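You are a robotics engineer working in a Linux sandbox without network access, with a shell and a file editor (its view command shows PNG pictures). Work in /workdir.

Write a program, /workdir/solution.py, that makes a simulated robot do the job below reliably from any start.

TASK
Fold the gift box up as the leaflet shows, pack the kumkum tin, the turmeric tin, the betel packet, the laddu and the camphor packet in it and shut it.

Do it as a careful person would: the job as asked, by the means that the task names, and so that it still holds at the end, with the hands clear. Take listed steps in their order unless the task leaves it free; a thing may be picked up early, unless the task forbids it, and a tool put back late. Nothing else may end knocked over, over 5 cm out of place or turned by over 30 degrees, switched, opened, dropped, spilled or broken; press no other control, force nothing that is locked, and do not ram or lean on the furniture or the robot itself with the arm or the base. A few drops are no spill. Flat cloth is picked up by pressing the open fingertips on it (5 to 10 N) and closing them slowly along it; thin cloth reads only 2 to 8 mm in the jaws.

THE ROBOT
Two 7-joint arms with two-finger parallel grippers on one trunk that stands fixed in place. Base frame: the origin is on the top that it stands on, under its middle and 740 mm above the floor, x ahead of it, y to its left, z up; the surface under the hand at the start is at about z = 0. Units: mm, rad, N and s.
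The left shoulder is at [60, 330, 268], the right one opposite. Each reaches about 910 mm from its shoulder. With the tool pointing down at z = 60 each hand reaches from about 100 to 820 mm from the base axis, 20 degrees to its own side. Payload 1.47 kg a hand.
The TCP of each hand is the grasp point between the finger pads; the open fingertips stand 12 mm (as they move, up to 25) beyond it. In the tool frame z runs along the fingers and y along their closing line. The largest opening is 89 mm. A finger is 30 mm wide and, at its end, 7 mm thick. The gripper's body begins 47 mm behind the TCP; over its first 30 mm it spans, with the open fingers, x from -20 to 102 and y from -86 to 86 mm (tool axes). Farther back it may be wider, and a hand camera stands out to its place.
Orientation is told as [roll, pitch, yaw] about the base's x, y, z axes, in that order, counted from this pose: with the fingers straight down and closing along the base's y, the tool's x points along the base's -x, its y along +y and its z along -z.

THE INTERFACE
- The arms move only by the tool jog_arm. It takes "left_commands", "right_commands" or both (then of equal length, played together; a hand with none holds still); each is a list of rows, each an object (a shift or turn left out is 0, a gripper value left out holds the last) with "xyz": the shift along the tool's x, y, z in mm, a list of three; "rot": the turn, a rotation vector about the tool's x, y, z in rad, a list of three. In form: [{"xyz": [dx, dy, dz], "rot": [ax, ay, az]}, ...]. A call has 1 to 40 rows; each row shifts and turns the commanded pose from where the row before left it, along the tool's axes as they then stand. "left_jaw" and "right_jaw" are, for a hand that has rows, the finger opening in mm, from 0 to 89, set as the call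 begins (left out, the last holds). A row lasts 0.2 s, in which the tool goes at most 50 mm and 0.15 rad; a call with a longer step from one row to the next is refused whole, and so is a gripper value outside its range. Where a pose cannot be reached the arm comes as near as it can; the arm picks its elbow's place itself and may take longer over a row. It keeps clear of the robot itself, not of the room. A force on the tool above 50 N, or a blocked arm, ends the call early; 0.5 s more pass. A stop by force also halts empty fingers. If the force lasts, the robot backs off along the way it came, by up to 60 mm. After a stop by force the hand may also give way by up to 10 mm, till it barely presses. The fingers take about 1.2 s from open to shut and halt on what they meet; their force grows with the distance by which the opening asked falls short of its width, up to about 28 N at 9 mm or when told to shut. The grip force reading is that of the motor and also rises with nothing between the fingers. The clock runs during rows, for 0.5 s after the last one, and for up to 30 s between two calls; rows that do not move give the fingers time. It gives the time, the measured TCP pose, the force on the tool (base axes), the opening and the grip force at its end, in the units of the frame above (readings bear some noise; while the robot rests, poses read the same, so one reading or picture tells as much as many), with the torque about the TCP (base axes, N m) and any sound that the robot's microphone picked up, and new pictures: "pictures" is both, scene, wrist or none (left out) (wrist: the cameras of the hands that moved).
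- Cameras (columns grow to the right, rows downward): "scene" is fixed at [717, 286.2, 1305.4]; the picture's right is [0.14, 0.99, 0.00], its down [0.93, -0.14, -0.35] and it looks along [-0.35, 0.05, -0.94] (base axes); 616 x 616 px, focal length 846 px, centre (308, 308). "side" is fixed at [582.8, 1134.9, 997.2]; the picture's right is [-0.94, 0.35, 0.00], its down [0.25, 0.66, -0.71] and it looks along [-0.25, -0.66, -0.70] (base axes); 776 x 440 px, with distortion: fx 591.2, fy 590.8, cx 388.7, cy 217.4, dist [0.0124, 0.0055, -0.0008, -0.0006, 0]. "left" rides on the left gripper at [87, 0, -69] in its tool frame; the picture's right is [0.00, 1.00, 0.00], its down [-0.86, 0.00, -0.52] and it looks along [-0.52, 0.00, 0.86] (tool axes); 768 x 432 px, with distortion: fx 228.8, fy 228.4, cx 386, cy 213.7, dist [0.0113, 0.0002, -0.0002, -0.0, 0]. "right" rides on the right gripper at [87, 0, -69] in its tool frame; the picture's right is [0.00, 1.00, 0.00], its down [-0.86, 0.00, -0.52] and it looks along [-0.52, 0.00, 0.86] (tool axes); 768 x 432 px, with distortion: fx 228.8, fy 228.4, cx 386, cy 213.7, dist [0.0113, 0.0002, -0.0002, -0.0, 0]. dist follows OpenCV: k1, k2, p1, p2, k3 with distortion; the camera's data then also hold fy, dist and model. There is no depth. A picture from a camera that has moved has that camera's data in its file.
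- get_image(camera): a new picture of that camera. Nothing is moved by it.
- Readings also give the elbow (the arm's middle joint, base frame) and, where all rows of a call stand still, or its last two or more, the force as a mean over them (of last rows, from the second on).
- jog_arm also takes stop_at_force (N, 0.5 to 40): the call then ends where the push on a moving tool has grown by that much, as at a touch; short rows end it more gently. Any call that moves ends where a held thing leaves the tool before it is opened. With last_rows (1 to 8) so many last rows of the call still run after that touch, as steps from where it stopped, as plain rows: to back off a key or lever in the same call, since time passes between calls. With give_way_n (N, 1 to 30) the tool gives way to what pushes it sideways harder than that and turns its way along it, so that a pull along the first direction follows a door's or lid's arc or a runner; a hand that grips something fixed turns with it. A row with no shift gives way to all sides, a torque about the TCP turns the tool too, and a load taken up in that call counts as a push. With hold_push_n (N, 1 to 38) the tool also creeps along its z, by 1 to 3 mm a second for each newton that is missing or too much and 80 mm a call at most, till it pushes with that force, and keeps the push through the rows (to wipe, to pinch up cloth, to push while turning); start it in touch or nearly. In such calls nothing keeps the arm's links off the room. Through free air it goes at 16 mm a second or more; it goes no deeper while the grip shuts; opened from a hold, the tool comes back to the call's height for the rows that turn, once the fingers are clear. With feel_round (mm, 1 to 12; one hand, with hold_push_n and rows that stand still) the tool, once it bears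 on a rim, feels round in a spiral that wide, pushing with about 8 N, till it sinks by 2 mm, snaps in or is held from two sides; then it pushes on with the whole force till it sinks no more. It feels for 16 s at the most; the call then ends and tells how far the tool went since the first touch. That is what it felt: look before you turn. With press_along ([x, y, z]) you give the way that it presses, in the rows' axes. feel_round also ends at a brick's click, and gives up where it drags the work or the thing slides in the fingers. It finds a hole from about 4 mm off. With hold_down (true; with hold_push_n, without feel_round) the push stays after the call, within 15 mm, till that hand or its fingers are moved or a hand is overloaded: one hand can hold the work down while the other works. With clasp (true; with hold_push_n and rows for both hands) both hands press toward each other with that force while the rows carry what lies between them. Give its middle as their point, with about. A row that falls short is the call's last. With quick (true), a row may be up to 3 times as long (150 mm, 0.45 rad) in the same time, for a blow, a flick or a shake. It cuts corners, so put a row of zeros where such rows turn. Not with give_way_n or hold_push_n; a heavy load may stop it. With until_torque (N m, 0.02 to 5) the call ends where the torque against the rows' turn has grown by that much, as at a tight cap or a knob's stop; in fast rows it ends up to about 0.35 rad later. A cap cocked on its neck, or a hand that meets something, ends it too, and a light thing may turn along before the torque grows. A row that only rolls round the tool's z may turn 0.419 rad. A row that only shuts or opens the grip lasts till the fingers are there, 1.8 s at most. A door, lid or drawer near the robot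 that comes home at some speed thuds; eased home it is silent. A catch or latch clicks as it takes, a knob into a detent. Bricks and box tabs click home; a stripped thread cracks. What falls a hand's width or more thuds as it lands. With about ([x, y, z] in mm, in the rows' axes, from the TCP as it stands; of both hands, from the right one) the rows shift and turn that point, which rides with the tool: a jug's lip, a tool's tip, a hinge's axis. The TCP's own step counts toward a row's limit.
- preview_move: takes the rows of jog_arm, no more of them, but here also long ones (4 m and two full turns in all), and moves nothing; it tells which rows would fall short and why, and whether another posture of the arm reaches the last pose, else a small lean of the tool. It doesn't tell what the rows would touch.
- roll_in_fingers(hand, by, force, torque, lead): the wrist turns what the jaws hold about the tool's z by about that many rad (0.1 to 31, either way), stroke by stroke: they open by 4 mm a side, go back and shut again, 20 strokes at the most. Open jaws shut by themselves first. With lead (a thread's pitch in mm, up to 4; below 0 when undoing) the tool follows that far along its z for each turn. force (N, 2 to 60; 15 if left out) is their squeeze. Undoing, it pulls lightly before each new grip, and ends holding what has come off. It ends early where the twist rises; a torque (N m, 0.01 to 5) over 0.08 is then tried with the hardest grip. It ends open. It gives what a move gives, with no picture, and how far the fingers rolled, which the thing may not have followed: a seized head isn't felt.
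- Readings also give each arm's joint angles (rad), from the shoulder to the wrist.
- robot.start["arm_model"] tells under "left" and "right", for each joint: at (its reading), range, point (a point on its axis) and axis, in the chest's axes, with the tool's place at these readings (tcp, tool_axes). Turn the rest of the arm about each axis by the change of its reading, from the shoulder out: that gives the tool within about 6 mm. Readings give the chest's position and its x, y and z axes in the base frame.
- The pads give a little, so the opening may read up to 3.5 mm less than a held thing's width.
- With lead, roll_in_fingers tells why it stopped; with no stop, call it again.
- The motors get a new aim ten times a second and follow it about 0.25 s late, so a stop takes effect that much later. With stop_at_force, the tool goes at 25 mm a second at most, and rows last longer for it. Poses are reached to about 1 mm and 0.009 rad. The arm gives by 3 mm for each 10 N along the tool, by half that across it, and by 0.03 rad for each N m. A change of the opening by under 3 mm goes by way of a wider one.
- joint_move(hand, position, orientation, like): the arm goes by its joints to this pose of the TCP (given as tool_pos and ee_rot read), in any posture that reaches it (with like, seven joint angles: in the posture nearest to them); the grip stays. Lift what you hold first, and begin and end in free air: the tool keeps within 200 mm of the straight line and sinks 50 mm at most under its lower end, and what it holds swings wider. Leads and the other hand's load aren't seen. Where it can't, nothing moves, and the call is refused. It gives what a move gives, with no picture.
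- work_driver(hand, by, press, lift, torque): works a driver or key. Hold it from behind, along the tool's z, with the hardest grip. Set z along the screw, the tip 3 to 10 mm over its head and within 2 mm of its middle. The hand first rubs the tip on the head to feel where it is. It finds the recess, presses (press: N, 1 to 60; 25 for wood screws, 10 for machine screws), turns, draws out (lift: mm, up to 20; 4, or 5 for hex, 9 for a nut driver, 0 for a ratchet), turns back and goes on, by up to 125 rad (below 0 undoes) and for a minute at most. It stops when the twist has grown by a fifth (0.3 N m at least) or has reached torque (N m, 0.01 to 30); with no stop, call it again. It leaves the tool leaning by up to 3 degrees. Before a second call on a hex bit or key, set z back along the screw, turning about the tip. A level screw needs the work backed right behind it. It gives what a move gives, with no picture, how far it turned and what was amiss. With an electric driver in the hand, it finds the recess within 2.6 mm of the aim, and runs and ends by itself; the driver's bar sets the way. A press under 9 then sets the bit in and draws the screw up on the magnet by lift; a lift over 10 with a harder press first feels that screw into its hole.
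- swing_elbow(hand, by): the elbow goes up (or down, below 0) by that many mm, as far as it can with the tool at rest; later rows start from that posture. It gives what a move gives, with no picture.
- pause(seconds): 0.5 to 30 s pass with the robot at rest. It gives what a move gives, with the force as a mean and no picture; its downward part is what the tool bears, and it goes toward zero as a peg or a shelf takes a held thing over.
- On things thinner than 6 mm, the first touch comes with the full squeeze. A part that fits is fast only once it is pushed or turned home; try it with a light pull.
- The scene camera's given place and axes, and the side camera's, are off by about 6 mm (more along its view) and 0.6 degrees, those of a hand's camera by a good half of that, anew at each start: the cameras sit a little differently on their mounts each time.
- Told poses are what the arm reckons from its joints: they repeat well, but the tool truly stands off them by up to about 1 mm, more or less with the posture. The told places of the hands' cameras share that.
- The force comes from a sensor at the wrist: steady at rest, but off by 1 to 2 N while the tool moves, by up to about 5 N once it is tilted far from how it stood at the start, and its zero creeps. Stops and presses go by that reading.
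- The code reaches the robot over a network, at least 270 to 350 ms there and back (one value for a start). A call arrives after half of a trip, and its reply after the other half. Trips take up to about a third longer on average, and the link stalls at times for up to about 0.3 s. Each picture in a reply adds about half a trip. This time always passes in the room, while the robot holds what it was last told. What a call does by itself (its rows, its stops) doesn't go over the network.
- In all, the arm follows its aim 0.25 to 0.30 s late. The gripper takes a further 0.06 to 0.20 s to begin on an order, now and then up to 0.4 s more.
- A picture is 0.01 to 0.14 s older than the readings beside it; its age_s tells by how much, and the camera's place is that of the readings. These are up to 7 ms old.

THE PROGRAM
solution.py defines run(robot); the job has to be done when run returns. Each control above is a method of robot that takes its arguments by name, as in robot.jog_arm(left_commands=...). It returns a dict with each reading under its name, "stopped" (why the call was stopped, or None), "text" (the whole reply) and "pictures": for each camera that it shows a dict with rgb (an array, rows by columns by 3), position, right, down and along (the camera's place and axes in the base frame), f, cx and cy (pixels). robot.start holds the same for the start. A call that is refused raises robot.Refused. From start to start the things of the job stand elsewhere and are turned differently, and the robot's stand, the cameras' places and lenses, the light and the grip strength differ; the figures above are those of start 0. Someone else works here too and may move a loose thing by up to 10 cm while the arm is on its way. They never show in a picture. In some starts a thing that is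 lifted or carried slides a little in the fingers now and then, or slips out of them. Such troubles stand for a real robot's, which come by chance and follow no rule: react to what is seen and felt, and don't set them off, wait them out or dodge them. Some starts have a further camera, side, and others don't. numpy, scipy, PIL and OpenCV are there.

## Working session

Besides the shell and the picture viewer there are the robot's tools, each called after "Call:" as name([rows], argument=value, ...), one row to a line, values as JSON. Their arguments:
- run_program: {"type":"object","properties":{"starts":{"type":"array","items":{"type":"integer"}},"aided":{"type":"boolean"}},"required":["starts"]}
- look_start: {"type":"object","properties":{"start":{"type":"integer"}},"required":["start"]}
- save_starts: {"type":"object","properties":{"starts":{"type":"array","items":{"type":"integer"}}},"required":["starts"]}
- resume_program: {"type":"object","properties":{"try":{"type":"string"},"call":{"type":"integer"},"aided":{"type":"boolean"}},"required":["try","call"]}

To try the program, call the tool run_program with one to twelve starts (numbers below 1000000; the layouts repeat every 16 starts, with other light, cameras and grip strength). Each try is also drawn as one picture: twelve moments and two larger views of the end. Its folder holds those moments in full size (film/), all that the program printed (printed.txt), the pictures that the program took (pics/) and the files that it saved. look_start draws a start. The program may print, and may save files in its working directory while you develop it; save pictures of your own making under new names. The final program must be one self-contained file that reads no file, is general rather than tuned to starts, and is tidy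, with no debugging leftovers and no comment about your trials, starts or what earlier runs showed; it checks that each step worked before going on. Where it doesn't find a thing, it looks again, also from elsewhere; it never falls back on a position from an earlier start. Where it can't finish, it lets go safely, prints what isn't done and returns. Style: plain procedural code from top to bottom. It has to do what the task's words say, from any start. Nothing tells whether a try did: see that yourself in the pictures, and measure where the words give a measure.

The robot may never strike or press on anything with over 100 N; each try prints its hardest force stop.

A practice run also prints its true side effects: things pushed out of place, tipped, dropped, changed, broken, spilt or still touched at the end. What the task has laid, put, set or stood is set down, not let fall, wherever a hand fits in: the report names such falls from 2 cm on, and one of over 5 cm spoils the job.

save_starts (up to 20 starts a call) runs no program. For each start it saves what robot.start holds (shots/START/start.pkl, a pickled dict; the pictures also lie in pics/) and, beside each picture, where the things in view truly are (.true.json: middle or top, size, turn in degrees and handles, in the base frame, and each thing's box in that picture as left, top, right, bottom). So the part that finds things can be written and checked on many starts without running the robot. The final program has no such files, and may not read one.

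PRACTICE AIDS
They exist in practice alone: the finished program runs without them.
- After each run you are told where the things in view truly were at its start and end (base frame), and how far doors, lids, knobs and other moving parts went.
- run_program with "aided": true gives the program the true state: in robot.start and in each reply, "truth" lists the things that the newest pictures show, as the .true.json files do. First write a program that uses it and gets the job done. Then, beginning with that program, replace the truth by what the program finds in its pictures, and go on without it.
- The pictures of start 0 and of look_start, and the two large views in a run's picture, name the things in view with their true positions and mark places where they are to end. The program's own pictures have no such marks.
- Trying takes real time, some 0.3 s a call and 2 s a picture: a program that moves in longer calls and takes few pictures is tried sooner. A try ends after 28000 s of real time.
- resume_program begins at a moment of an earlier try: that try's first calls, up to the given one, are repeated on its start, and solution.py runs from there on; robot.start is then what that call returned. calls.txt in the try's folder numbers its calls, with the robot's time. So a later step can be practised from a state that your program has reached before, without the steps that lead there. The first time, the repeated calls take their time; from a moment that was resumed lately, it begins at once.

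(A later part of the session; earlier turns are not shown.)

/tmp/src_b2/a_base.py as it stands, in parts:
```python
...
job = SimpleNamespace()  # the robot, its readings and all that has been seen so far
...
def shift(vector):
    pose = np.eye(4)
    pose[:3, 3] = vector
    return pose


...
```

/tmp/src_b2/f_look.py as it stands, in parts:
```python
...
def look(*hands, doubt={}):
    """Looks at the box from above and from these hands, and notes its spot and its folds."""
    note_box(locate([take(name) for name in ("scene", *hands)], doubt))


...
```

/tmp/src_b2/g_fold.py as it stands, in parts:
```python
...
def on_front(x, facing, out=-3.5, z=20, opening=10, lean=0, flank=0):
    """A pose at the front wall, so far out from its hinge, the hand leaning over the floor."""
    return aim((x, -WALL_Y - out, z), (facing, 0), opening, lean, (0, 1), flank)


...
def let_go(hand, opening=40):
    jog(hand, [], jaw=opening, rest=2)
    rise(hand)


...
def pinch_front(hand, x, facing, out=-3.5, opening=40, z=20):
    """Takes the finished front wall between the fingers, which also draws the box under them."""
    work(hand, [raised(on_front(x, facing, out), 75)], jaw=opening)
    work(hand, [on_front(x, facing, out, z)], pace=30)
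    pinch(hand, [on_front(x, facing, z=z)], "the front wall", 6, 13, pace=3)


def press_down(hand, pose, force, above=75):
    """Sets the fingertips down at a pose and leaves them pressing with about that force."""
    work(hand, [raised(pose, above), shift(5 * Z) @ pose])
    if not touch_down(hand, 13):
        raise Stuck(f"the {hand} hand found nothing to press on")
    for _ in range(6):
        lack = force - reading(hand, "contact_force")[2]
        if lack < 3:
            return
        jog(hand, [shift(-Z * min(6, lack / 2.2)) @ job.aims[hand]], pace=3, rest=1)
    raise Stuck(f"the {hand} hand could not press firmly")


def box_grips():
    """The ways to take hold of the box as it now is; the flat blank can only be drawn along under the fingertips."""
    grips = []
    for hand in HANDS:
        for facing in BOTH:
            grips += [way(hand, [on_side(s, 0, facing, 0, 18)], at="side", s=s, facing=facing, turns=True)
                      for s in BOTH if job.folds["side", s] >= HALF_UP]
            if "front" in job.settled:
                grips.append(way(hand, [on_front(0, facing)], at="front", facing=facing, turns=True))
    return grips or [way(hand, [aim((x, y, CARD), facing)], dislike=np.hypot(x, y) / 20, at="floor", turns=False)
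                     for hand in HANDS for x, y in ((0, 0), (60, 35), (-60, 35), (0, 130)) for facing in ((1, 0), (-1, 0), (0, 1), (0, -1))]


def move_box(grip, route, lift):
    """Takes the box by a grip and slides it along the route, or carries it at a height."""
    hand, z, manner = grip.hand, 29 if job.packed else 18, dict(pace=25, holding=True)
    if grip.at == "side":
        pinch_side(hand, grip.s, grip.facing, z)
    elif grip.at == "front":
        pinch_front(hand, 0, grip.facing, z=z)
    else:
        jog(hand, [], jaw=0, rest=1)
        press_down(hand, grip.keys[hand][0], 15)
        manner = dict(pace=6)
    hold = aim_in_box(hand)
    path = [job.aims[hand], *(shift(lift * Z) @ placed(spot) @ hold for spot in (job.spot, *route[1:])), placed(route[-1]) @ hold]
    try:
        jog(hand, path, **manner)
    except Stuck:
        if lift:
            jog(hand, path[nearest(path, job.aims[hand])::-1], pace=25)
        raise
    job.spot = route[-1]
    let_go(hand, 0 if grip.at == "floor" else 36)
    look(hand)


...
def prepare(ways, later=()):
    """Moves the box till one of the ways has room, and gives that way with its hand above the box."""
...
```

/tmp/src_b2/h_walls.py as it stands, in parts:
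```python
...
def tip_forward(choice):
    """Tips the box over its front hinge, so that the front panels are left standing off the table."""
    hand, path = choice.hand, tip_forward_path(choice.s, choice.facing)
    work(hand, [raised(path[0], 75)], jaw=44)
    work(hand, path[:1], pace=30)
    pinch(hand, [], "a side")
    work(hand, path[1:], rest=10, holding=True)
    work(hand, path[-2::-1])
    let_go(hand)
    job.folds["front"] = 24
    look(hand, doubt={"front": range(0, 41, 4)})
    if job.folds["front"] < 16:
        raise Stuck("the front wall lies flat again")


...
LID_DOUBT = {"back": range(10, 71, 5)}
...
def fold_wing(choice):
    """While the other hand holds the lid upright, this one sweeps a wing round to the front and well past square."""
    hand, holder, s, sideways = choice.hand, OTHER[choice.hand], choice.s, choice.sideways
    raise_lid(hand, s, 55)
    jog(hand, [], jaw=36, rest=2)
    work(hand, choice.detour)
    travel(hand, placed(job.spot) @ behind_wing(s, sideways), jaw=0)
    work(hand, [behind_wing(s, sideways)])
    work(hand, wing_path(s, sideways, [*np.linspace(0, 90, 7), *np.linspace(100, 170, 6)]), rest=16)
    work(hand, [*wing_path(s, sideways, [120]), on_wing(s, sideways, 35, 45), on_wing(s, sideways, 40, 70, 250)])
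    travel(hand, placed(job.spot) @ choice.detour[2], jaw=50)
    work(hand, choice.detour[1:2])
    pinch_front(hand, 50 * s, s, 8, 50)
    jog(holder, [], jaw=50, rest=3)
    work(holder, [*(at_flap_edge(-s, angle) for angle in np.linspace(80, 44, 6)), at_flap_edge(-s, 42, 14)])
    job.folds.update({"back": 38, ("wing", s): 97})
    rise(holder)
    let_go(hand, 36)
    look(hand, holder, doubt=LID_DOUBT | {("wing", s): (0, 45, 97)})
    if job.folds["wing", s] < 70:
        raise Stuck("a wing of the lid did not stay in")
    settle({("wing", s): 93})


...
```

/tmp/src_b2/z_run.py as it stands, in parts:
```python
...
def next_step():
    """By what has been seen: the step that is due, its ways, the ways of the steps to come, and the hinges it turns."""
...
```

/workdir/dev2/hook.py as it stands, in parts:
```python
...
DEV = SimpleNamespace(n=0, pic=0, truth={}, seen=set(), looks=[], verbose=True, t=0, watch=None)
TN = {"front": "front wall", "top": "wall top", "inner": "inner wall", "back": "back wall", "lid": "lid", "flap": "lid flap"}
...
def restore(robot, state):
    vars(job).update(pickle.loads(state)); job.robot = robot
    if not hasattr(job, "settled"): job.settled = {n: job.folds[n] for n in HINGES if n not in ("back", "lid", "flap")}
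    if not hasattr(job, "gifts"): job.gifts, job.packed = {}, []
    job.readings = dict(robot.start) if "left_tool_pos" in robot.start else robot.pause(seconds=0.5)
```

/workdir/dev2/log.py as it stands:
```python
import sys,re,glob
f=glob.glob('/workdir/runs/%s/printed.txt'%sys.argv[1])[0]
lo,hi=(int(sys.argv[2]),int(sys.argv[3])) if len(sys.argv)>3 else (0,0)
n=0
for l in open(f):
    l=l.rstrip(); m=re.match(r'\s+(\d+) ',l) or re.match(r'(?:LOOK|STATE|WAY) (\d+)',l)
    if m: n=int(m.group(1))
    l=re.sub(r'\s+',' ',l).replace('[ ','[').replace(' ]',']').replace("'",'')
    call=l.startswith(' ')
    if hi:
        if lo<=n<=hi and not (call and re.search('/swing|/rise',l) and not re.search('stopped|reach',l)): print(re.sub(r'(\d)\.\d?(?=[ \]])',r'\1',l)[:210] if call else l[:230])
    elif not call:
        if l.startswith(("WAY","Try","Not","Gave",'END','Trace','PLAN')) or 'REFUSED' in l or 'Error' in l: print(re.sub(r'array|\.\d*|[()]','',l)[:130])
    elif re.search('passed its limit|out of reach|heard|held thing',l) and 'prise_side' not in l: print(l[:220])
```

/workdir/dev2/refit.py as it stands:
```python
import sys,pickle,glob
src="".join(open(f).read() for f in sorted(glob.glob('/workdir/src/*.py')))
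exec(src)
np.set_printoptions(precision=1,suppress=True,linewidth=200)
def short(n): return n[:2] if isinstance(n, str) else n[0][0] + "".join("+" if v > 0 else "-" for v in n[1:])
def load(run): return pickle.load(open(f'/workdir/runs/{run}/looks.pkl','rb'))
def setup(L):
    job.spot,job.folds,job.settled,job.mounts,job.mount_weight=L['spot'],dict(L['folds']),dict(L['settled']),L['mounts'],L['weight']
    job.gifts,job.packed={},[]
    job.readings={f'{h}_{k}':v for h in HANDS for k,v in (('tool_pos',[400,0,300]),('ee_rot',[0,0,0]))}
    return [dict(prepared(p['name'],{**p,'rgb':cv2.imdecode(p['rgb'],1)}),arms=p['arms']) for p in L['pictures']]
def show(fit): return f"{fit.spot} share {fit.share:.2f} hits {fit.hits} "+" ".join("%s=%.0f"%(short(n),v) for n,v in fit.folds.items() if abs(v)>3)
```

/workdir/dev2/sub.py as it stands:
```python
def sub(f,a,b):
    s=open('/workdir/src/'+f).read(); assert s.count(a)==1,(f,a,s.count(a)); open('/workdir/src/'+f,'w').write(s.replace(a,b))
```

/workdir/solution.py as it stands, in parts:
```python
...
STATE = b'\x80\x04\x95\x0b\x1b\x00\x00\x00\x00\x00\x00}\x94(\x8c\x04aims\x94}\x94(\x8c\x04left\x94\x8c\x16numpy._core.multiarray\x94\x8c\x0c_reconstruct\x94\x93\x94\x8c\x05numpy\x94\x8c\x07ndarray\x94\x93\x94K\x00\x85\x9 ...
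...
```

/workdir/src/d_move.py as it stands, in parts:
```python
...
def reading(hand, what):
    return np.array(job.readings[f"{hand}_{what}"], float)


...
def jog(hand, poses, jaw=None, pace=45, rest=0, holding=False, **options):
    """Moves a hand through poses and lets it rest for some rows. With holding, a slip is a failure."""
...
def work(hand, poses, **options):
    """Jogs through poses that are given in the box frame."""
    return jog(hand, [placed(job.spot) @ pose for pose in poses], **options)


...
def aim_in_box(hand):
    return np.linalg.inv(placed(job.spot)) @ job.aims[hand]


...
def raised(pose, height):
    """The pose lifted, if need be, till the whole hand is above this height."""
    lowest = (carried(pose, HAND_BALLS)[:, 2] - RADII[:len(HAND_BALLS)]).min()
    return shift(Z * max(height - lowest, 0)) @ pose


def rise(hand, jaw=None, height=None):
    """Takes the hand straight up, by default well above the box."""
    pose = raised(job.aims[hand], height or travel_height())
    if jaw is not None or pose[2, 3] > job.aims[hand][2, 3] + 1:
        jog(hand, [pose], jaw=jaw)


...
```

```bash
cd /workdir; cat > /tmp/e.py <<'E'
exec(open('dev2/sub.py').read())
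sub('g_fold.py','''def box_grips():''','''def leave_front(hand):
    """Lets go of the front wall and presses its top home, as each pinch works the tabs a little out of their slots."""
    x, facing = aim_in_box(hand)[0, 3], np.sign(aim_in_box(hand)[0, 0])
    jog(hand, [], jaw=36, rest=2)
    work(hand, [on_front(x, facing, z=72, opening=36)])
    jog(hand, [], jaw=0, rest=1)
    press_down(hand, on_front(x, facing, -4.5, 56, 0), 33, above=0)
    rise(hand)


def box_grips():''')
sub('g_fold.py','''    let_go(hand, 0 if grip.at == "floor" else 36)
''','''    if grip.at == "front":
        leave_front(hand)
    else:
        let_go(hand, 0 if grip.at == "floor" else 36)
''')
sub('h_walls.py','''    work(hand, path[-2::-1])
    let_go(hand)
    job.folds["back"] = 15''','''    work(hand, path[-2::-1])
    leave_front(hand)
    job.folds["back"] = 15''')
sub('h_walls.py','''    let_go(hand, 36)
    look(hand, holder, doubt=LID_DOUBT''','''    leave_front(hand)
    look(hand, holder, doubt=LID_DOUBT''')
sub('h_walls.py','''    let_go(hand, 36)
    look(hand, holder, doubt=FLAP''','''    leave_front(hand)
    look(hand, holder, doubt=FLAP''')
sub('g_fold.py','''    work(hand, [raised(pose, above), shift(5 * Z) @ pose])''','''    work(hand, [raised(shift(5 * Z) @ pose, above), shift(5 * Z) @ pose])''')
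E
python3 /tmp/e.py; cat > /tmp/x.py <<'E'
def main(robot):
    restore(robot, STATE)
    action, ways, later, doubt = next_step()
    c = prepare(ways, later)
    h, s = c.hand, c.s
    def see(tag):
        for cam in ("left", "right"): robot.get_image(camera=cam)
        print("SEE", tag, [round(DEV.truth["gift box " + TN[n]]["now"], 1) for n in ("front", "top", "inner")], "w", reading(h, "grip_width"), "g", reading(h, "gripper_force"))
    see("start")
    for x in (50, 0, 50):
        pinch_front(h, x * s, s)
        leave_front(h); see("left"); look(h)
E
dev2/build.sh dev /tmp/x.py runs/109_start116/state_446.pkl
```

```text
2056 solution.py
```

Call:
resume_program(try="109_start116", call=446, aided=true)

```text
start 116: the program ran to its end; ended at 932 s after 59 calls; force stops 0; side effects: none; picture: runs/112_start116/film.png
truly, at the start (base frame, mm): gift box middle [232.0, 244.0, 2.0], turned 166.0 degrees; kumkum tin middle [236.0, 559.0, 19.0], turned 68.0 degrees; gift box inside top [232.0, 243.0, 3.0], turned 166.0 degrees; turmeric tin middle [245.0, 641.0, 19.0], turned 72.0 degrees; betel packet middle [82.0, 588.0, 19.0], turned 80.0 degrees; laddu middle [166.0, 615.0, 24.0], turned 76.0 degrees; camphor packet middle [96.0, 674.0, 19.0], turned 84.0 degrees; gift box leaflet middle [516.0, 175.0, 133.0], turned -98.0 degrees; gift box left lid wing middle [303.0, 45.0, 2.0], turned to 0.0 degrees (shut 90.0, open 0.0); gift box left back ear middle [334.0, 128.0, 2.0], turned to 0.0 degrees (shut 90.0, open 0.0); gift box left side middle [356.0, 214.0, 2.0], turned to 0.0 degrees (shut 90.0, open 0.0); purple felt board middle [166.0, 615.0, 5.0], turned 78.0 degrees; gift box lid middle [191.0, 75.0, 2.0], turned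 to -0.0 degrees (shut 90.0, open 0.0); gift box lid flap middle [172.0, -3.0, 2.0], turned to 0.0 degrees (shut 90.0, open 0.0); gift box back wall middle [211.0, 157.0, 2.0], turned to -0.0 degrees (shut 90.0, open 0.0); gift box left front ear middle [377.0, 302.0, 2.0], turned to -0.0 degrees (shut 90.0, open 0.0)
truly, at the end (base frame, mm): gift box middle [420.0, -202.0, 2.0], turned 147.0 degrees; kumkum tin middle [236.0, 559.0, 19.0], turned 68.0 degrees; gift box inside top [420.0, -203.0, 3.0], turned 147.0 degrees; turmeric tin middle [245.0, 641.0, 19.0], turned 72.0 degrees; betel packet middle [82.0, 588.0, 19.0], turned 80.0 degrees; laddu middle [166.0, 615.0, 24.0], turned 76.0 degrees; camphor packet middle [96.0, 674.0, 19.0], turned 84.0 degrees; gift box wall top middle [454.0, -151.0, 53.0], turned to 87.7 degrees (shut 90.0, open 0.0); gift box lid flap middle [309.0, -374.0, 129.0], turned to 0.6 degrees (shut 90.0, open 0.0); gift box inner wall middle [452.0, -154.0, 28.0], turned to 91.5 degrees (shut 90.0, open 0.0); gift box front wall middle [456.0, -148.0, 27.0], turned to 89.4 degrees (shut 90.0, open 0.0); gift box right side middle [335.0, -146.0, 27.0], turned to 89.2 degrees (shut 90.0, open 0.0); gift box left front ear middle [515.0, -190.0, 27.0], turned to 89.6 degrees (shut 90.0, open 0.0); gift box right back ear middle [325.0, -215.0, 27.0], turned to 85.5 degrees (shut 90.0, open 0.0); gift box right lid wing middle [265.0, -263.0, 91.0], turned to 90.6 degrees (shut 90.0, open 0.0); gift box back wall middle [375.0, -272.0, 19.0], turned to 41.9 degrees (shut 90.0, open 0.0)
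truly, parts that move: gift box left lid wing turns from 90 (shut) to 0 (open) degrees: 0 at the start, 0 to 92.1 on the way, 92.1 at the end; gift box left back ear turns from 90 (shut) to 0 (open) degrees: 0 at the start, 0 to 85.5 on the way, 85.5 at the end; gift box left side turns from 90 (shut) to 0 (open) degrees: 0 at the start, 0 to 89.1 on the way, 89.1 at the end; gift box lid turns from 90 (shut) to 0 (open) degrees: -0 at the start, -0 to 0.3 on the way, 0.3 at the end; gift box lid flap turns from 90 (shut) to 0 (open) degrees: 0 at the start, 0 to 0.7 on the way, 0.6 at the end; gift box back wall turns from 90 (shut) to 0 (open) degrees: -0 at the start, -0 to 43.5 on the way, 41.9 at the end; gift box left front ear turns from 90 (shut) to 0 (open) degrees: -0 at the start, -0 to 90.3 on the way, 89.6 at the end; gift box wall top turns from 90 (shut) to 0 (open) degrees: 71.3 at the start, 71.2 to 87.7 on the way, 87.7 at the end
896s l leave_front/press_down tip [ -0.4 -59.7  61.2] F [ 0.6  0.  -0.9] w 0.0 g 19.3 
  33 899s l press_down/touch_down tip [ -0.  -59.8  54.6] F [ 0.8 -0.5  0. ] w 0.0 g 19.3 stopped in row 9 (left hand): the force on the tool changed 
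  34 900s l leave_front/press_down tip [ -1.3 -59.3  54.2] F [ 2.7 -1.3  8. ] w 0.0 g 17.5 
  35 902s l leave_front/press_down tip [ -1.8 -58.   54.1] F [ 6.3 -1.2 15.3] w 0.0 g 17.7 
  36 904s l leave_front/press_down tip [ -4.4 -57.3  54. ] F [ 6.4 -1.3 22.4] w 0.0 g 17.9 
  37 905s l leave_front/press_down tip [ -4.5 -57.1  53.8] F [11.3 -3.2 30.4] w 0.0 g 17.5 
  38 906s l leave_front/rise tip [  0.7 -59.6 208.6] F [ 0.2 -0.2 -1.5] w 0.0 g 19.0 
SEE left [89.4, 85.4, 93.7] w 0.0 g 19.0
LOOK 42 ['s', 'l'] [ 419.8 -200.3  146.5] err [-0.9 -3.8  0.5] share 0.91 hits 210 cpu 0.3 fr=92/89 to=78/85 in=101/94 ba=44/42 s+=92/89 w+=94 e++=85/86 e+-=89 s-=92/89 w-=93 e-+=85/86 e--=89/90
  43 911s l main/pinch_front tip [ 50.  -59.8  74.3] F [ 0.2  0.1 -1.1] w 40.0 g 0.1 
  44 912s l main/pinch_front tip [ 49.3 -59.5  20.9] F [ 0.1 -0.2 -0.6] w 40.0 g 0.0 
  45 914s l pinch_front/pinch tip [ 49.6 -59.5  19.8] F [ 0.4  0.4 -1.1] w 9.6 g 23.7 
  46 916s l main/leave_front tip [ 49.7 -59.5  20.3] F [ 0.2  0.2 -1. ] w 35.6 g 0.0 
  47 917s l main/leave_front tip [ 50.8 -59.6  72. ] F [-0.3  0.1 -1.1] w 35.6 g 0.1 
  48 919s l main/leave_front tip [ 50.5 -59.5  72.1] F [-0.2 -0.  -1.1] w 0.0 g 19.6 
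  49 920s l leave_front/press_down tip [ 50.5 -58.6  60.9] F [ 0.1 -0.3 -0.9] w 0.0 g 19.4 
  50 922s l press_down/touch_down tip [ 49.7 -58.5  54.6] F [ 0.4 -0.4 -0.1] w 0.0 g 19.8 stopped in row 8 (left hand): the force on the tool changed 
  51 924s l leave_front/press_down tip [ 48.7 -58.1  54.1] F [1.9 0.2 7.8] w 0.0 g 18.0 
  52 925s l leave_front/press_down tip [ 48.2 -57.   53.9] F [ 6.4 -1.5 16.5] w 0.0 g 17.7 
  53 927s l leave_front/press_down tip [ 47.4 -56.6  53.8] F [ 9.2 -2.8 26. ] w 0.0 g 18.7 
  54 928s l leave_front/press_down tip [ 47.2 -56.5  53.6] F [12.6 -3.5 31.6] w 0.0 g 18.4 
  55 930s l leave_front/rise tip [ 50.7 -58.5 209.1] F [ 0.2  0.2 -0.8] w 0.0 g 19.6 
SEE left [89.4, 87.7, 91.5] w 0.0 g 19.6
LOOK 59 ['s', 'l'] [ 422.  -199.   147.2] err [-0.  -3.6  0.2] share 0.95 hits 206 cpu 0.3 fr=91/89 to=78/88 in=101/92 ba=44/42 s+=90/89 w+=93/91 e++=85/86 e+-=89 s-=91/89 w-=93 e-+=85/86 e--=88/90
END gifts [ 569. -538.   19.] [ 606. -612.   19.] [ 714. -478.   19.] [ 658. -547.   24.] [ 749. -558.   19.]
END 59 930s
```

```bash
cd /workdir; python3 dev2/log.py 109_start112 | cut -c1-200; python3 dev2/log.py 109_start117 | grep -i "trying\|REFUS" | cut -c1-250
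```

```text
PLAN lift 0 room 2 cpu 0 None
WAY 7 lift_side room 2 {hand: right, dislike: 5, s: -1, y: 25, facing: -1}
 28 52s r do_steps/lift_side tip [-119.1 24.7 37.4] F [-0.2 -0.1 0.1] w 0.0 g 23.5 stopped in row 8 (right hand): the held thing left the tool; ELBOW -98 -43 j [71. 37. 0. 103. -83. 16. 10.]
PLAN lift 0 room 1 cpu 0 None
WAY 36 lift_side room 0 {hand: right, dislike: 5, s: -1, y: 25, facing: -1}
PLAN lift 0 room 33 cpu 1 right, side, -1, -1, 24, [182, 242, 229], [227, 167, 56]
WAY 62 crease_side room 32 {hand: right, dislike: 0, s: -1, facing: 1}
WAY 90 lift_side room 23 {hand: left, dislike: 0, s: 1, y: 0, facing: -1}
WAY 115 crease_side room 26 {hand: left, dislike: 0, s: 1, facing: -1}
WAY 134 fold_ear room 40 {hand: left, dislike: 0, s: -1, t: -1, facing: 1}
WAY 150 fold_ear room 44 {hand: right, dislike: 0, s: 1, t: -1, facing: 1}
PLAN lift 0 room 38 cpu 1 left, side, -1, -1, 13, [214, 191, 54], [244, 116, 137]
WAY 178 fold_ear room 37 {hand: left, dislike: 0, s: -1, t: 1, facing: -1}
PLAN lift 0 room 47 cpu 1 left, side, -1, -1, 11, [254, 114, 131], [164, 114, 71]
PLAN lift 0 room 48 cpu 1 right, side, 1, -1, 12, [165 , 112, 72], [195 , 112, -10]
WAY 218 fold_ear room 52 {hand: left, dislike: 0, s: 1, t: 1, facing: -1}
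PLAN lift 0 room -0 cpu 1 right, side, 1, -1, 2, [203, 99, -5], [218, 99, -13]
PLAN lift 260 room 4 cpu 2 right, side, 1, -1, 3, [203, 99, -5], [218, 84, -13]
PLAN lift 0 room -0 cpu 1 None
PLAN lift 260 room -0 cpu 1 None
WAY 243 tip_forward room -2 {hand: right, dislike: 0, s: 1, facing: -1}
Trying again, as the front wall lies flat again
PLAN lift 0 room -3 cpu 1 None
PLAN lift 260 room 4 cpu 1 right, side, 1, -1, 2, [218, 101, -13], [218, 86, -13]
WAY 264 tip_forward room 4 {hand: left, dislike: 0, s: 1, facing: -1}
Trying again, as the front wall lies flat again
PLAN lift 0 room -4 cpu 1 None
PLAN lift 260 room -4 cpu 1 None
WAY 284 tip_forward room -10 {hand: left, dislike: 0, s: 1, facing: 1}
Trying again, as the front wall lies flat again
PLAN lift 0 room -6 cpu 1 None
PLAN lift 260 room -6 cpu 1 None
WAY 304 tip_forward room -7 {hand: left, dislike: 12, s: 1, facing: -1}
PLAN lift 0 room 20 cpu 1 right, side, 1, -1, 15, [230, 97, -14], [185, 142, 75]
PLAN lift 0 room 20 cpu 1 right, side, -1, -1, 10, [184 , 141 , 76], [214 , 66 , 136]
WAY 341 fold_front room 21 {hand: right, dislike: 0, s: -1}
Trying again, as the right hand stopped short: stopped in row 12 right hand: the force on the tool passed its limit at 51 N the re
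PLAN lift 0 room 17 cpu 1 right, side, -1, -1, 8, [211, 63 , 134], [226, 93 , 89]
WAY 385 fold_front room 19 {hand: left, dislike: 0, s: 1}
Trying again, as the inner wall is not bent far enough
PLAN lift 0 room 11 cpu 1 right, side, -1, -1, 2, [226, 96, 90], [226, 81, 90]
WAY 424 fold_front room 9 {hand: left, dislike: 12, s: 1}
Trying again, as the inner wall is not bent far enough
PLAN lift 0 room 7 cpu 1 right, side, -1, -1, 8, [225, 84, 92], [225, 69, 137]
PLAN lift 0 room 5 cpu 1 None
WAY 463 fold_front room 5 {hand: right, dislike: 12, s: -1}
Trying again, as the inner wall is not bent far enough
PLAN lift 0 room -6 cpu 1 right, side, -1, -1, 2, [226, 66, 135], [211, 66, 135]
PLAN lift 260 room 7 cpu 4 right, side, -1, -1, 8, [226, 66, 135], [196, -8, 180]
PLAN lift 0 room 0 cpu 2 None
WAY 513 fold_front room -1 {hand: left, dislike: 0, s: -1}
Trying again, as the inner wall is not bent far enough
PLAN lift 0 room 2 cpu 2 right, side, -1, -1, 13, [193, -1, 177], [238, 88, 94]
PLAN lift 0 room 1 cpu 1 None
WAY 555 fold_front room 2 {hand: left, dislike: 24, s: 1}
 570 1008s l fold_front/squeeze_front tip [60.4 -49. 56.6] F [1.1 0.3 0.9] w 43.9 g 0.3 stopped in row 2 (left hand): the held thing left the tool;
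 584 1037s l fold_front/click_front tip [60.9 -59.6 6.6] F [4.5 -1.3 1.1] w 10.0 g 7.2 heard: click, click
PLAN lift 0 room 29 cpu 2 right, front, 0, -1, 12, [244, 90, 95], [349, 225, 125]
WAY 607 tip_back room 30 {hand: left, dislike: 0, s: -1}
WAY 620 fold_wing room 21 {hand: left, dislike: 0, s: 1, sideways: 1}
PLAN lift 0 room 5 cpu 5 right, side, 1, 1, 29, [350, 228, 125], [230, 78, -24]
PLAN lift 0 room 2 cpu 5 None
WAY 669 fold_wing room 0 {hand: left, dislike: 0, s: -1, sideways: 1}
WAY 706 fold_flap room 25 {hand: right, dislike: 0, s: -1}
WAY 735 pack_gift room 40 {hand: right, dislike: 0, gift: kumkum tin, facing: 1}
WAY 757 pack_gift room 57 {hand: right, dislike: 0, gift: turmeric tin, facing: 1}
WAY 779 pack_gift room 45 {hand: left, dislike: 0, gift: betel packet, facing: -1}
WAY 800 pack_gift room 46 {hand: left, dislike: 0, gift: laddu, facing: -1}
WAY 824 pack_gift room 51 {hand: left, dislike: 0, gift: camphor packet, facing: -1}
Trying again, as the left hand missed the camphor packet
WAY 847 pack_gift room 51 {hand: left, dislike: 0, gift: camphor packet, facing: 1}
PLAN lift 0 room 20 cpu 1 right, front, 0, -1, 8, [227, 71, -25], [287, 146, 4]
WAY 880 shut_lid room 21 {hand: left, dislike: 0}
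WAY 905 press_lid room 80 {hand: left, dislike: 0, facing: 0, 1}
END 910 1651s
Trying again, as the right hand stopped short: stopped in row 3 right hand: the force on the tool passed its limit at 50 N the rea
```

```bash
cd /workdir; python3 dev2/log.py 109_start112 238 485 | grep -v "press_down\|touch_down\|free_hands\|STATE\|pinch_side" | cut -c1-175
```

```text
LOOK 240 [s, r] [218.2 99.8 -13.1] share 0.89 hits 172 cpu 0.2 s+=83 e++=85 e+-=85 s-=83 e-+=85 e--=85
PLAN lift 0 room -0 cpu 1.3 None
PLAN lift 260 room -0 cpu 1.4 None
LOOK 243 [s, r] [217.9 99.6 -13.4] share 0.88 hits 156 cpu 0.3 s+=83 e++=85 e+-=85 s-=83 e-+=85 e--=85
WAY 243 tip_forward room -2 {hand: right, dislike: 0, s: 1, facing: -1}
 244 449s r do_steps/tip_forward tip [101 -37 76] F [0 -0 0] w 43 g 0.0
 245 450s r do_steps/tip_forward tip [102 -37 14] F [0 -0 0] w 43 g 0.1
 246 452s r tip_forward/pinch tip [101 -37 13] F [-0 -0 0] w 3 g 25.0
 247 457s r do_steps/tip_forward tip [101 -58 26] F [1 0 0] w 3 g 24.4
 248 459s r do_steps/tip_forward tip [102 -36 17] F [-0 -0 3] w 2 g 24.7
 249 461s r tip_forward/let_go tip [101 -37 15] F [-0 -0 0] w 40 g 0.0
LOOK 252 [s, r] [219.4 101.9 -13.] share 0.87 hits 156 cpu 0.4 fr=4 s+=83 e++=85 e+-=85 s-=80 e-+=85 e--=86
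Trying again, as the front wall lies flat again.
LOOK 259 [s, l, r] [218.9 101.7 -13.7] share 0.91 hits 250 cpu 1.2 s+=84 e++=85 e+-=85 s-=83 e-+=85 e--=86
PLAN lift 0 room -3 cpu 1.3 None
PLAN lift 260 room 4 cpu 1.2 (right, side, 1, -1, 2, array([218.9, 101.7, -13.7]), array([218.9, 86.7, -13.7]))
LOOK 264 [s, l] [221.1 101.2 -13.2] share 0.91 hits 159 cpu 0.2 s+=83 e++=85 e+-=85 s-=87 e-+=85 e--=85
WAY 264 tip_forward room 4 {hand: left, dislike: 0, s: 1, facing: -1}
 265 486s l do_steps/tip_forward tip [101 -37 76] F [-0 0 0] w 43 g 0.0
 266 487s l do_steps/tip_forward tip [101 -37 14] F [-0 0 0] w 43 g 0.0
 267 490s l tip_forward/pinch tip [101 -37 13] F [-0 0 0] w 3 g 24.9
 268 494s l do_steps/tip_forward tip [102 -57 29] F [-0 1 0] w 3 g 24.5
 269 496s l do_steps/tip_forward tip [102 -36 15] F [-0 -1 4] w 3 g 24.8
 270 498s l tip_forward/let_go tip [102 -36 15] F [-0 0 0] w 40 g 0.1
LOOK 273 [s, l] [223.1 99.7 -13.] share 0.90 hits 162 cpu 0.5 s+=83 e++=85 e+-=85 s-=87 e-+=85 e--=87
Trying again, as the front wall lies flat again.
LOOK 280 [s, l, r] [222.1 99.5 -12.8] share 0.94 hits 247 cpu 0.6 s+=83 e++=85 e+-=85 s-=83 e-+=85 e--=85
PLAN lift 0 room -4 cpu 1.6 None
PLAN lift 260 room -4 cpu 1.6 None
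LOOK 284 [s, l] [223.4 98.6 -12.9] share 0.93 hits 142 cpu 0.2 s+=83 e++=85 e+-=85 s-=87 e-+=85 e--=85
WAY 284 tip_forward room -10 {hand: left, dislike: 0, s: 1, facing: 1}
 285 522s l do_steps/tip_forward tip [101 -37 75] F [-0 0 0] w 43 g 0.1
 286 523s l do_steps/tip_forward tip [102 -38 15] F [-0 0 0] w 43 g 0.1
 287 525s l tip_forward/pinch tip [101 -38 13] F [-0 0 0] w 2 g 24.8
 288 529s l do_steps/tip_forward tip [101 -59 32] F [0 -0 8] w 6 g 26.8
 289 532s l do_steps/tip_forward tip [103 -39 16] F [2 -1 3] w 3 g 25.1
 290 534s l tip_forward/let_go tip [104 -39 16] F [-0 0 0] w 40 g 0.1
LOOK 293 [s, l] [228.9 98.2 -14.2] share 0.94 hits 144 cpu 0.5 fr=8 s+=83 e++=85 e+-=85 s-=87 e-+=85 e--=85
Trying again, as the front wall lies flat again.
LOOK 300 [s, l, r] [227.6 98.2 -14.3] share 0.94 hits 248 cpu 0.5 fr=8 s+=83 e++=85 e+-=85 s-=87 e-+=85 e--=85
PLAN lift 0 room -6 cpu 1.5 None
PLAN lift 260 room -6 cpu 1.4 None
LOOK 304 [s, l] [229.1 99.1 -14.6] share 0.90 hits 154 cpu 0.2 fr=8 s+=83 e++=85 e+-=85 s-=86 e-+=85 e--=86
WAY 304 tip_forward room -7 {hand: left, dislike: 12, s: 1, facing: -1}
 305 556s l do_steps/tip_forward tip [101 -37 76] F [-1 0 0] w 43 g 0.1
 306 557s l do_steps/tip_forward tip [101 -37 15] F [-0 0 -0] w 43 g 0.1
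 307 560s l tip_forward/pinch tip [101 -37 14] F [-0 0 0] w 3 g 24.8
 308 564s l do_steps/tip_forward tip [102 -57 30] F [-1 1 3] w 2 g 24.6
 309 566s l do_steps/tip_forward tip [101 -36 14] F [-0 0 3] w 3 g 24.2
 310 568s l tip_forward/let_go tip [101 -37 14] F [-0 0 0] w 40 g 0.1
LOOK 313 [s, l] [230.5 97.6 -14.3] share 0.90 hits 164 cpu 0.6 fr=19 s+=83 e++=85 e+-=85 s-=86 e-+=85 e--=86
PLAN lift 0 room 20 cpu 1.4 (right, side, 1, -1, 15, array([230.5, 97.6, -14.3]), array([185.5, 142.6, 75.7]))
LOOK 318 [s, r] [228.5 97.6 -13.7] share 0.90 hits 164 cpu 0.2 fr=19 s+=83 e++=85 e+-=85 s-=82 e-+=85 e--=85
 322 590s r prepare/move_box tip [-52 135 18] F [-0 0 3] w 2 g 24 ELBOW 46 72 j [75 36 0 98 0 46 89]
 323 591s r move_box/let_go tip [101 0 18] F [0 0 0] w 36 g 0 ELBOW 46 72 j [75 36 0 98 0 46 89]
LOOK 326 [s, r] [184. 141. 76.4] share 0.91 hits 150 cpu 0.3 fr=19 s+=85 e++=85 e+-=85 s-=84 e-+=85 e--=85
PLAN lift 0 room 20 cpu 1.2 (right, side, -1, -1, 10, array([184. , 141. , 76.4]), array([214. , 66. , 136.4]))
LOOK 329 [s, r] [186.5 140.8 75.8] share 0.90 hits 193 cpu 0.8 fr=21 s+=87 e++=86 e+-=85 s-=83 e-+=85 e--=85
 333 607s r prepare/move_box tip [-114 -133 18] F [0 1 2] w 2 g 25.1
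 334 609s r move_box/let_go tip [-101 -0 18] F [0 0 0] w 36 g 0.1
LOOK 337 [s, r] [214.1 64. 136.4] share 0.85 hits 149 cpu 0.5 fr=20 s+=88 e++=85 e+-=85 s-=83 e-+=85 e--=85
LOOK 341 [s, r] [214.3 64.6 136.] share 0.92 hits 158 cpu 0.2 fr=21 s+=87 e++=85 e+-=85 s-=83 e-+=85 e--=85
WAY 341 fold_front room 21 {hand: right, dislike: 0, s: -1}
LOOK 353 [s, r] [213.4 63.6 136.1] share 0.89 hits 128 cpu 0.2 fr=21 s+=86 e++=85 e+-=85 s-=83 e-+=85 e--=85
 354 638s r fold_front/roll_front tip [-59 -192 109] F [0 0 0] w 0 g 23.2
 355 640s r fold_front/roll_front tip [-59 -193 17] F [0 -0 0] w 0 g 22.7
 356 642s r fold_front/roll_front tip [-59 -183 17] F [0 -0 0] w 0 g 23 stopped in row 8 (right hand): the force on the tool changed
 357 647s r fold_front/roll_front tip [-59 -28 64] F [-0 -1 7] w 0 g 22.7
 358 650s r fold_front/roll_front tip [-59 -27 43] F [0 0 2] w 0 g 23 stopped in row 12 (right hand): the force on the tool passed
Trying again, as the right hand stopped short: stopped in row 12 (right hand): the force on the tool passed its limit at 51 N (the readings are from after the stop); the comma
LOOK 365 [s, l, r] [211.4 63. 134.8] share 0.96 hits 259 cpu 1.6 fr=49 in=72 s+=87 e++=86 e+-=85 s-=86 e-+=85 e--=85
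PLAN lift 0 room 17 cpu 1.5 (right, side, -1, -1, 8, array([211.4, 63. , 134.8]), array([226.4, 93. , 89.8]))
LOOK 373 [s, r] [210.9 60.9 135.3] share 0.91 hits 187 cpu 0.3 fr=48 in=68 s+=85 e++=85 e+-=86 s-=83 e-+=85 e--=85
 377 679s r prepare/move_box tip [-59 38 18] F [0 0 0] w 2 g 25.3
 378 681s r move_box/let_go tip [-101 0 18] F [0 0 0] w 36 g 0.1
LOOK 381 [s, r] [226.9 92.5 90.] share 0.92 hits 263 cpu 0.2 fr=48 in=66 s+=87 e++=85 e+-=86 s-=82 e-+=85 e--=85
LOOK 385 [s, l] [229. 92.9 89.7] share 0.95 hits 178 cpu 0.2 fr=48 in=66 s+=84 e++=85 e+-=85 s-=84 e-+=85 e--=85
WAY 385 fold_front room 19 {hand: left, dislike: 0, s: 1}
LOOK 394 [s, l] [229.2 93.1 89.9] share 0.93 hits 159 cpu 0.2 fr=48 in=67 s+=83 e++=85 e+-=85 s-=84 e-+=85 e--=85
 395 707s l fold_front/squeeze_front tip [60 -68 133] F [0 0 0] w 79 g 0.1
 396 708s l fold_front/squeeze_front tip [59 -67 29] F [-0 -0 1] w 79 g 0.1
 397 711s l fold_front/squeeze_front tip [60 -26 40] F [0 -2 0] w 80 g 1.6
 398 713s l fold_front/squeeze_front tip [60 -35 68] F [0 -1 0] w 80 g 1.4
 399 714s l fold_front/squeeze_front tip [60 -42 63] F [-0 -1 -0] w 64 g 5.0
 400 716s l fold_front/squeeze_front tip [60 -54 59] F [1 -6 -0] w 60 g 25.8
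Trying again, as the inner wall is not bent far enough.
LOOK 407 [s, l, r] [226.3 96.4 90.8] share 0.92 hits 217 cpu 0.7 fr=51 in=64 s+=83 e++=85 e+-=85 s-=84 e-+=86 e--=85
PLAN lift 0 room 11 cpu 1.6 (right, side, -1, -1, 2, array([226.3, 96.4, 90.8]), array([226.3, 81.4, 90.8]))
LOOK 412 [s, r] [224.8 94.7 90.9] share 0.86 hits 178 cpu 0.2 fr=48 in=63 s+=86 e++=85 e+-=85 s-=82 e-+=85 e--=85
 416 744s r prepare/move_box tip [-114 -0 18] F [0 1 4] w 2 g 25.0
 417 745s r move_box/let_go tip [-101 0 17] F [0 0 0] w 36 g 0.0
LOOK 420 [s, r] [226. 80.9 91.] share 0.86 hits 178 cpu 0.2 fr=48 in=63 s+=86 e++=85 e+-=85 s-=83 e-+=85 e--=85
LOOK 424 [s, l] [228.5 82. 90.8] share 0.92 hits 195 cpu 0.2 fr=49 in=64 s+=84 e++=85 e+-=85 s-=84 e-+=85 e--=85
WAY 424 fold_front room 9 {hand: left, dislike: 12, s: 1}
LOOK 433 [s, l] [229.8 82. 91.1] share 0.91 hits 184 cpu 0.2 fr=49 in=64 s+=83 e++=85 e+-=85 s-=84 e-+=85 e--=85
 434 770s l fold_front/squeeze_front tip [60 -68 132] F [0 0 0] w 80 g 0.0
 435 772s l fold_front/squeeze_front tip [59 -68 29] F [-0 0 1] w 80 g 0.1
 436 774s l fold_front/squeeze_front tip [60 -25 40] F [1 -1 0] w 80 g 1.1
 437 776s l fold_front/squeeze_front tip [59 -36 68] F [0 -1 0] w 80 g 1.9
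 438 778s l fold_front/squeeze_front tip [60 -42 62] F [0 -1 -0] w 64 g 4.3
 439 779s l fold_front/squeeze_front tip [61 -54 58] F [3 -5 -0] w 59 g 25.5
Trying again, as the inner wall is not bent far enough.
LOOK 446 [s, l, r] [225.9 84.8 92.] share 0.87 hits 209 cpu 0.8 fr=52 in=66 s+=82 e++=85 e+-=85 s-=84 e-+=86 e--=85
PLAN lift 0 room 7 cpu 1.5 (right, side, -1, -1, 8, array([225.9, 84.8, 92.]), array([225.9, 69.8, 137.]))
LOOK 451 [s, r] [224.7 83.8 92.1] share 0.88 hits 186 cpu 0.2 fr=49 in=66 s+=85 e++=85 e+-=85 s-=82 e-+=85 e--=85
 455 808s r prepare/move_box tip [-86 -72 18] F [-0 1 3] w 2 g 24.8
 456 810s r move_box/let_go tip [-101 0 18] F [0 0 0] w 36 g 0.1
LOOK 459 [s, r] [226.8 68.1 136.9] share 0.93 hits 189 cpu 0.3 fr=48 in=65 s+=84 e++=85 e+-=85 s-=83 e-+=85 e--=85
PLAN lift 0 room 5 cpu 1.5 None
LOOK 463 [s, r] [228.2 70.9 136.5] share 0.95 hits 178 cpu 0.2 fr=52 in=65 s+=84 e++=85 e+-=85 s-=85 e-+=85 e--=85
WAY 463 fold_front room 5 {hand: right, dislike: 12, s: -1}
LOOK 477 [s, r] [229.9 72.6 136.8] share 0.95 hits 173 cpu 0.3 fr=55 in=66 s+=85 e++=85 e+-=85 s-=84 e-+=85 e--=85
 478 844s r fold_front/squeeze_front tip [-59 -67 133] F [0 0 0] w 80 g 0.2
 479 846s r fold_front/squeeze_front tip [-59 -68 28] F [0 0 1] w 80 g 0.1
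 480 848s r fold_front/squeeze_front tip [-60 -25 40] F [-0 -2 1] w 80 g 1.3
 481 850s r fold_front/squeeze_front tip [-60 -35 68] F [-0 -2 1] w 80 g 1.0
 482 852s r fold_front/squeeze_front tip [-60 -41 62] F [0 -2 0] w 63 g 4.1
 483 853s r fold_front/squeeze_front tip [-61 -52 57] F [-1 -7 0] w 58 g 25.9
```

```bash
cd /workdir; n=$(grep -n "Trying" runs/109_start117/printed.txt | head -1 | cut -d: -f1); sed -n "$((n-14)),$((n+4))p" runs/109_start117/printed.txt | cut -c1-260; n=$(grep -n "Trying" runs/109_start116/printed.txt | head -1 | cut -d: -f1); sed -n "$((n-9)),$((n))p" runs/109_start116/printed.txt | cut -c1-330
```

```text
  90 170s r prise_side/press_down tip [-128.3  -25.7    1.1] F [-2.8  7.2 20. ] w 66.6 g 8.1 
  91 171s r lift_side/prise_side tip [-130.9  -27.4    1.4] F [-8.9  5.7 26.8] w 50.0 g 14.3 
  92 178s r lift_side/prise_side tip [-121.5  -27.7   16.8] F [-7.5 -3.2 19. ] w 50.3 g 13.7 
  93 180s r lift_side/prise_side tip [-126.2  -24.8   40.8] F [-0.  -0.1  0. ] w 70.4 g 0.0 
LOOK 95 ['s', 'r'] [ 275.5 -152.2  451.2]  share 0.89 hits 152 cpu 0.2 s+=83 e++=-9 e+-=-7 s-=16
  96 183s r lift_side/gather_side tip [-129.9  -24.8   38.9] F [ 0.2 -0.2  0. ] w 63.2 g 0.1 
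  97 184s r gather_side/press_down tip [-126.   -24.4    7.4] F [ 0.   0.  -0.1] w 63.2 g 0.0 
  98 186s r press_down/touch_down tip [-126.   -24.9    2.7] F [-0.3  0.1  0.3] w 63.2 g 0.1 stopped in row 6 (right hand): the force on the tool changed
  99 188s r gather_side/press_down tip [-124.7  -25.5    1.8] F [2.1 3.1 8.7] w 64.3 g 3.1 
  100 190s r lift_side/gather_side tip [-129.9  -28.1    7.9] F [-2.7  2.7 11.5] w 32.0 g 17.4 stopped in row 3 (right hand): the force on the tool passed 
  101 192s l do_steps/free_hands tip [315.5 -77.  308. ] F [-0.2 -0.2  0.1] w 54.4 g 0.2 
  102 192s l do_steps/free_hands tip [315.5 -77.  307.9] F [-0.1 -0.3  0. ] w 54.4 g 0.0 
  103 195s r do_steps/free_hands tip [-130.3  -28.9   13.7] F [ 0.2 -0.1  0.1] w 55.1 g 0.1 
  104 197s r do_steps/free_hands tip [-129.5  -26.8  110.1] F [ 0.1 -0.2 -0.2] w 55.1 g 0.1 
Trying again, as the right hand stopped short: stopped in row 3 (right hand): the force on the tool passed its limit at 50 N (the readings are from after the stop); the commanded pose is now the measured one.
LOOK 107 ['s', 'l', 'r'] [ 276.4 -145.8  452.5]  share 0.88 hits 176 cpu 0.6 s+=82 e++=-8 e+-=-7 s-=22
STATE 107 197s
  108 200s r travel/rise tip [-136.2  -23.   114.3] F [ 0.1 -0.2  0. ] w 55.1 g 0.0 
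  109 202s r travel/swing tip [-352.2  -53.9  308.4] F [-0.2 -0.6  0.3] w 55.1 g 0.0 
  52 96s r pinch_side/pinch tip [-101.7   -0.2   17.9] F [-0.1 -0.1  0. ] w 2.8 g 20.9 
  53 105s r prepare/move_box tip [-272.3  388.    18.4] F [0.1 0.2 0.2] w 2.8 g 20.7 
  54 107s r prepare/move_box tip [-177.5  378.9   17.9] F [ 0.  -0.2  0. ] w 2.8 g 21.3  ELBOW 27 40 j [ 12. -22.  -0. 175.   0.  27.  33.]
  55 109s r move_box/let_go tip [-101.5    0.3   18.5] F [0.3 0.1 0.1] w 36.0 g 0.1  ELBOW 27 40 j [ 12. -22.  -0. 175.   0.  27.  33.]
  56 111s r let_go/rise tip [-103.5    0.6   83.2] F [ 0.2 -0.   0.1] w 36.0 g 0.0 stopped in row 3 (right hand): the arm was blocked (forearm  ELBOW 27 50 j [ 12. -38.  -0. 171.  -0.  47.  33.]
  57 112s l do_steps/free_hands tip [759.3 574.6 311.2] F [ 0.  -0.9  0.1] w 88.8 g 0.1 
  58 114s l do_steps/free_hands tip [759.3 574.6 311.2] F [-0.1 -0.9  0. ] w 88.8 g 0.0 
  59 115s r do_steps/free_hands tip [-103.4    0.5   86.8] F [ 0.4 -0.1  0. ] w 60.8 g 0.1  ELBOW 27 50 j [ 12. -38.  -0. 171.  -0.  47.  33.]
  60 116s r do_steps/free_hands tip [-103.8    0.7  113. ] F [ 0.1  0.  -0.2] w 60.8 g 0.0  ELBOW 30 54 j [ 12. -42.  -0. 168.  -0.  54.  33.]
Trying again, as the right hand stopped short: stopped in row 3 (right hand): the arm was blocked (forearm on something outside); the commanded pose is now the measured one.
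```

```bash
cd /workdir; python3 dev2/log.py 109_start112 553 578 | grep -v "press_down\|touch_down\|free_hands\|STATE\|pinch_side" | cut -c1-175; cat > /tmp/t.py <<'E'
exec(open('/workdir/dev2/refit.py').read())
ims=[]
for L in load('109_start112'):
    if L['n'] in (353,365,385):
        for p in L['pictures']:
            if p['name']!='scene': ims.append(cv2.imdecode(p['rgb'],1))
print(len(ims))
cv2.imwrite('/tmp/v.png',np.vstack([np.hstack(ims[:2]),np.hstack(ims[2:4])]))
E
python3 /tmp/t.py; for r in runs/10[59]_*; do echo $r $(grep -A1 "roll_front tip.*12[45]\." $r/printed.txt | grep -o "fr=[0-9]* \(to=[0-9]* \)\?\(in=[0-9]*\)\?" | tr '\n' '|') $(grep "roll_front" $r/printed.txt | sed -n 5p | cut -c38-100); done
```

```text
LOOK 555 [s, l] [243.3 88.5 95.3] share 0.95 hits 177 cpu 0.2 fr=53 in=61 s+=84 e++=85 e+-=85 s-=84 e-+=85 e--=85
WAY 555 fold_front room 2 {hand: left, dislike: 24, s: 1}
LOOK 564 [s, l] [243.2 88.6 95.3] share 0.94 hits 162 cpu 0.2 fr=53 in=62 s+=84 e++=85 e+-=85 s-=84 e-+=85 e--=85
 565 999s l fold_front/squeeze_front tip [59 -68 133] F [1 0 1] w 80 g 0.0
 566 1001s l fold_front/squeeze_front tip [60 -68 29] F [0 0 1] w 80 g 0.1
 567 1003s l fold_front/squeeze_front tip [59 -26 40] F [0 -1 1] w 80 g 0.9
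 568 1005s l fold_front/squeeze_front tip [60 -36 67] F [0 -1 0] w 80 g 1.6
 569 1007s l fold_front/squeeze_front tip [60 -42 62] F [0 -0 -0] w 62 g 1.1
 570 1008s l fold_front/squeeze_front tip [60 -49 56] F [1 0 0] w 43 g 0 stopped in row 2 (left hand): the held thing left the tool;
 571 1009s l fold_front/squeeze_front tip [59 -48 57] F [1 -0 0] w 43 g 0.3
 572 1013s l fold_front/squeeze_front tip [59 -57 25] F [-0 2 3] w 44 g 1.5
 573 1014s l fold_front/squeeze_front tip [59 -55 22] F [0 3 3] w 26 g 1.8
 574 1016s l fold_front/squeeze_front tip [59 -53 10] F [2 2 6] w 26 g 0.7
 575 1024s l fold_front/squeeze_front tip [60 -59 7] F [2 2 2] w 9 g 28.0
 576 1025s r fold_front/click_front tip [-32 34 91] F [0 0 0] w 43 g 0.1
 577 1027s r fold_front/click_front tip [-66 -59 79] F [-0 0 0] w 0 g 20.4
4
runs/105_start100 fr=47 to=51 in=29| p [-59.9 -41. 19.5] F [0.9 3.7 4.3] w 0.0 g 17.2
runs/105_start102 fr=47 to=51 in=29| p [-58.7 -37.7 22.2] F [-0.9 3.3 3.8] w 0.0 g 21.5
runs/105_start103 fr=46 to=43 in=33| p [-59.6 -37.6 22.5] F [0.7 3.1 4.8] w 0.0 g 18.2
runs/105_start105 fr=48 to=46 in=32| p [ 59.5 -38. 21.7] F [-1. 3.5 4.1] w 0.0 g 22.5
runs/105_start108 fr=44 to=48 in=34| p [ 59. -41. 20.] F [-0.4 3. 6.1] w 0.0 g 19.4
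runs/105_start113 fr=43 to=47 in=30| p [ 59.8 -37.5 22.7] F [-0.2 2.4 5.2] w 0.0 g 22.7
runs/109_start112 p [-59.2 -27.8 43.9] F [0.7 0.7 2.9] w 0.0 g 23.0 stopped in r
runs/109_start114 fr=50 to=50 in=27| p [-60.2 -40.4 19.5] F [-0.3 3.7 5.3] w 0.0 g 23.2
runs/109_start115 fr=45 to=49 in=33| p [-58.7 -39.6 20.7] F [1.2 4. 5.9] w 0.0 g 22.6
runs/109_start116 fr=55 to=54 in=30| p [-58.1 -40.8 21.2] F [1.9 3.4 9.1] w 0.0 g 19.3
runs/109_start117 fr=46 to=52 in=32| p [-59.8 -37.7 22.5] F [0.9 3.4 4.5] w 0.0 g 22.6
runs/109_start122 p [-55.4 -23.5 63. ] F [-2.4 0.9 7.6] w 0.0 g 22.5 stopped i
runs/109_start123 fr=46 to=44 in=30| p [-56.8 -39.9 24.1] F [ 0.3 7.3 12.2] w 0.0 g 17.9
runs/109_start127 fr=43 to=47 in=32| p [ 60.5 -37. 22.9] F [-0.3 3.1 5.5] w 0.0 g 23.4
```

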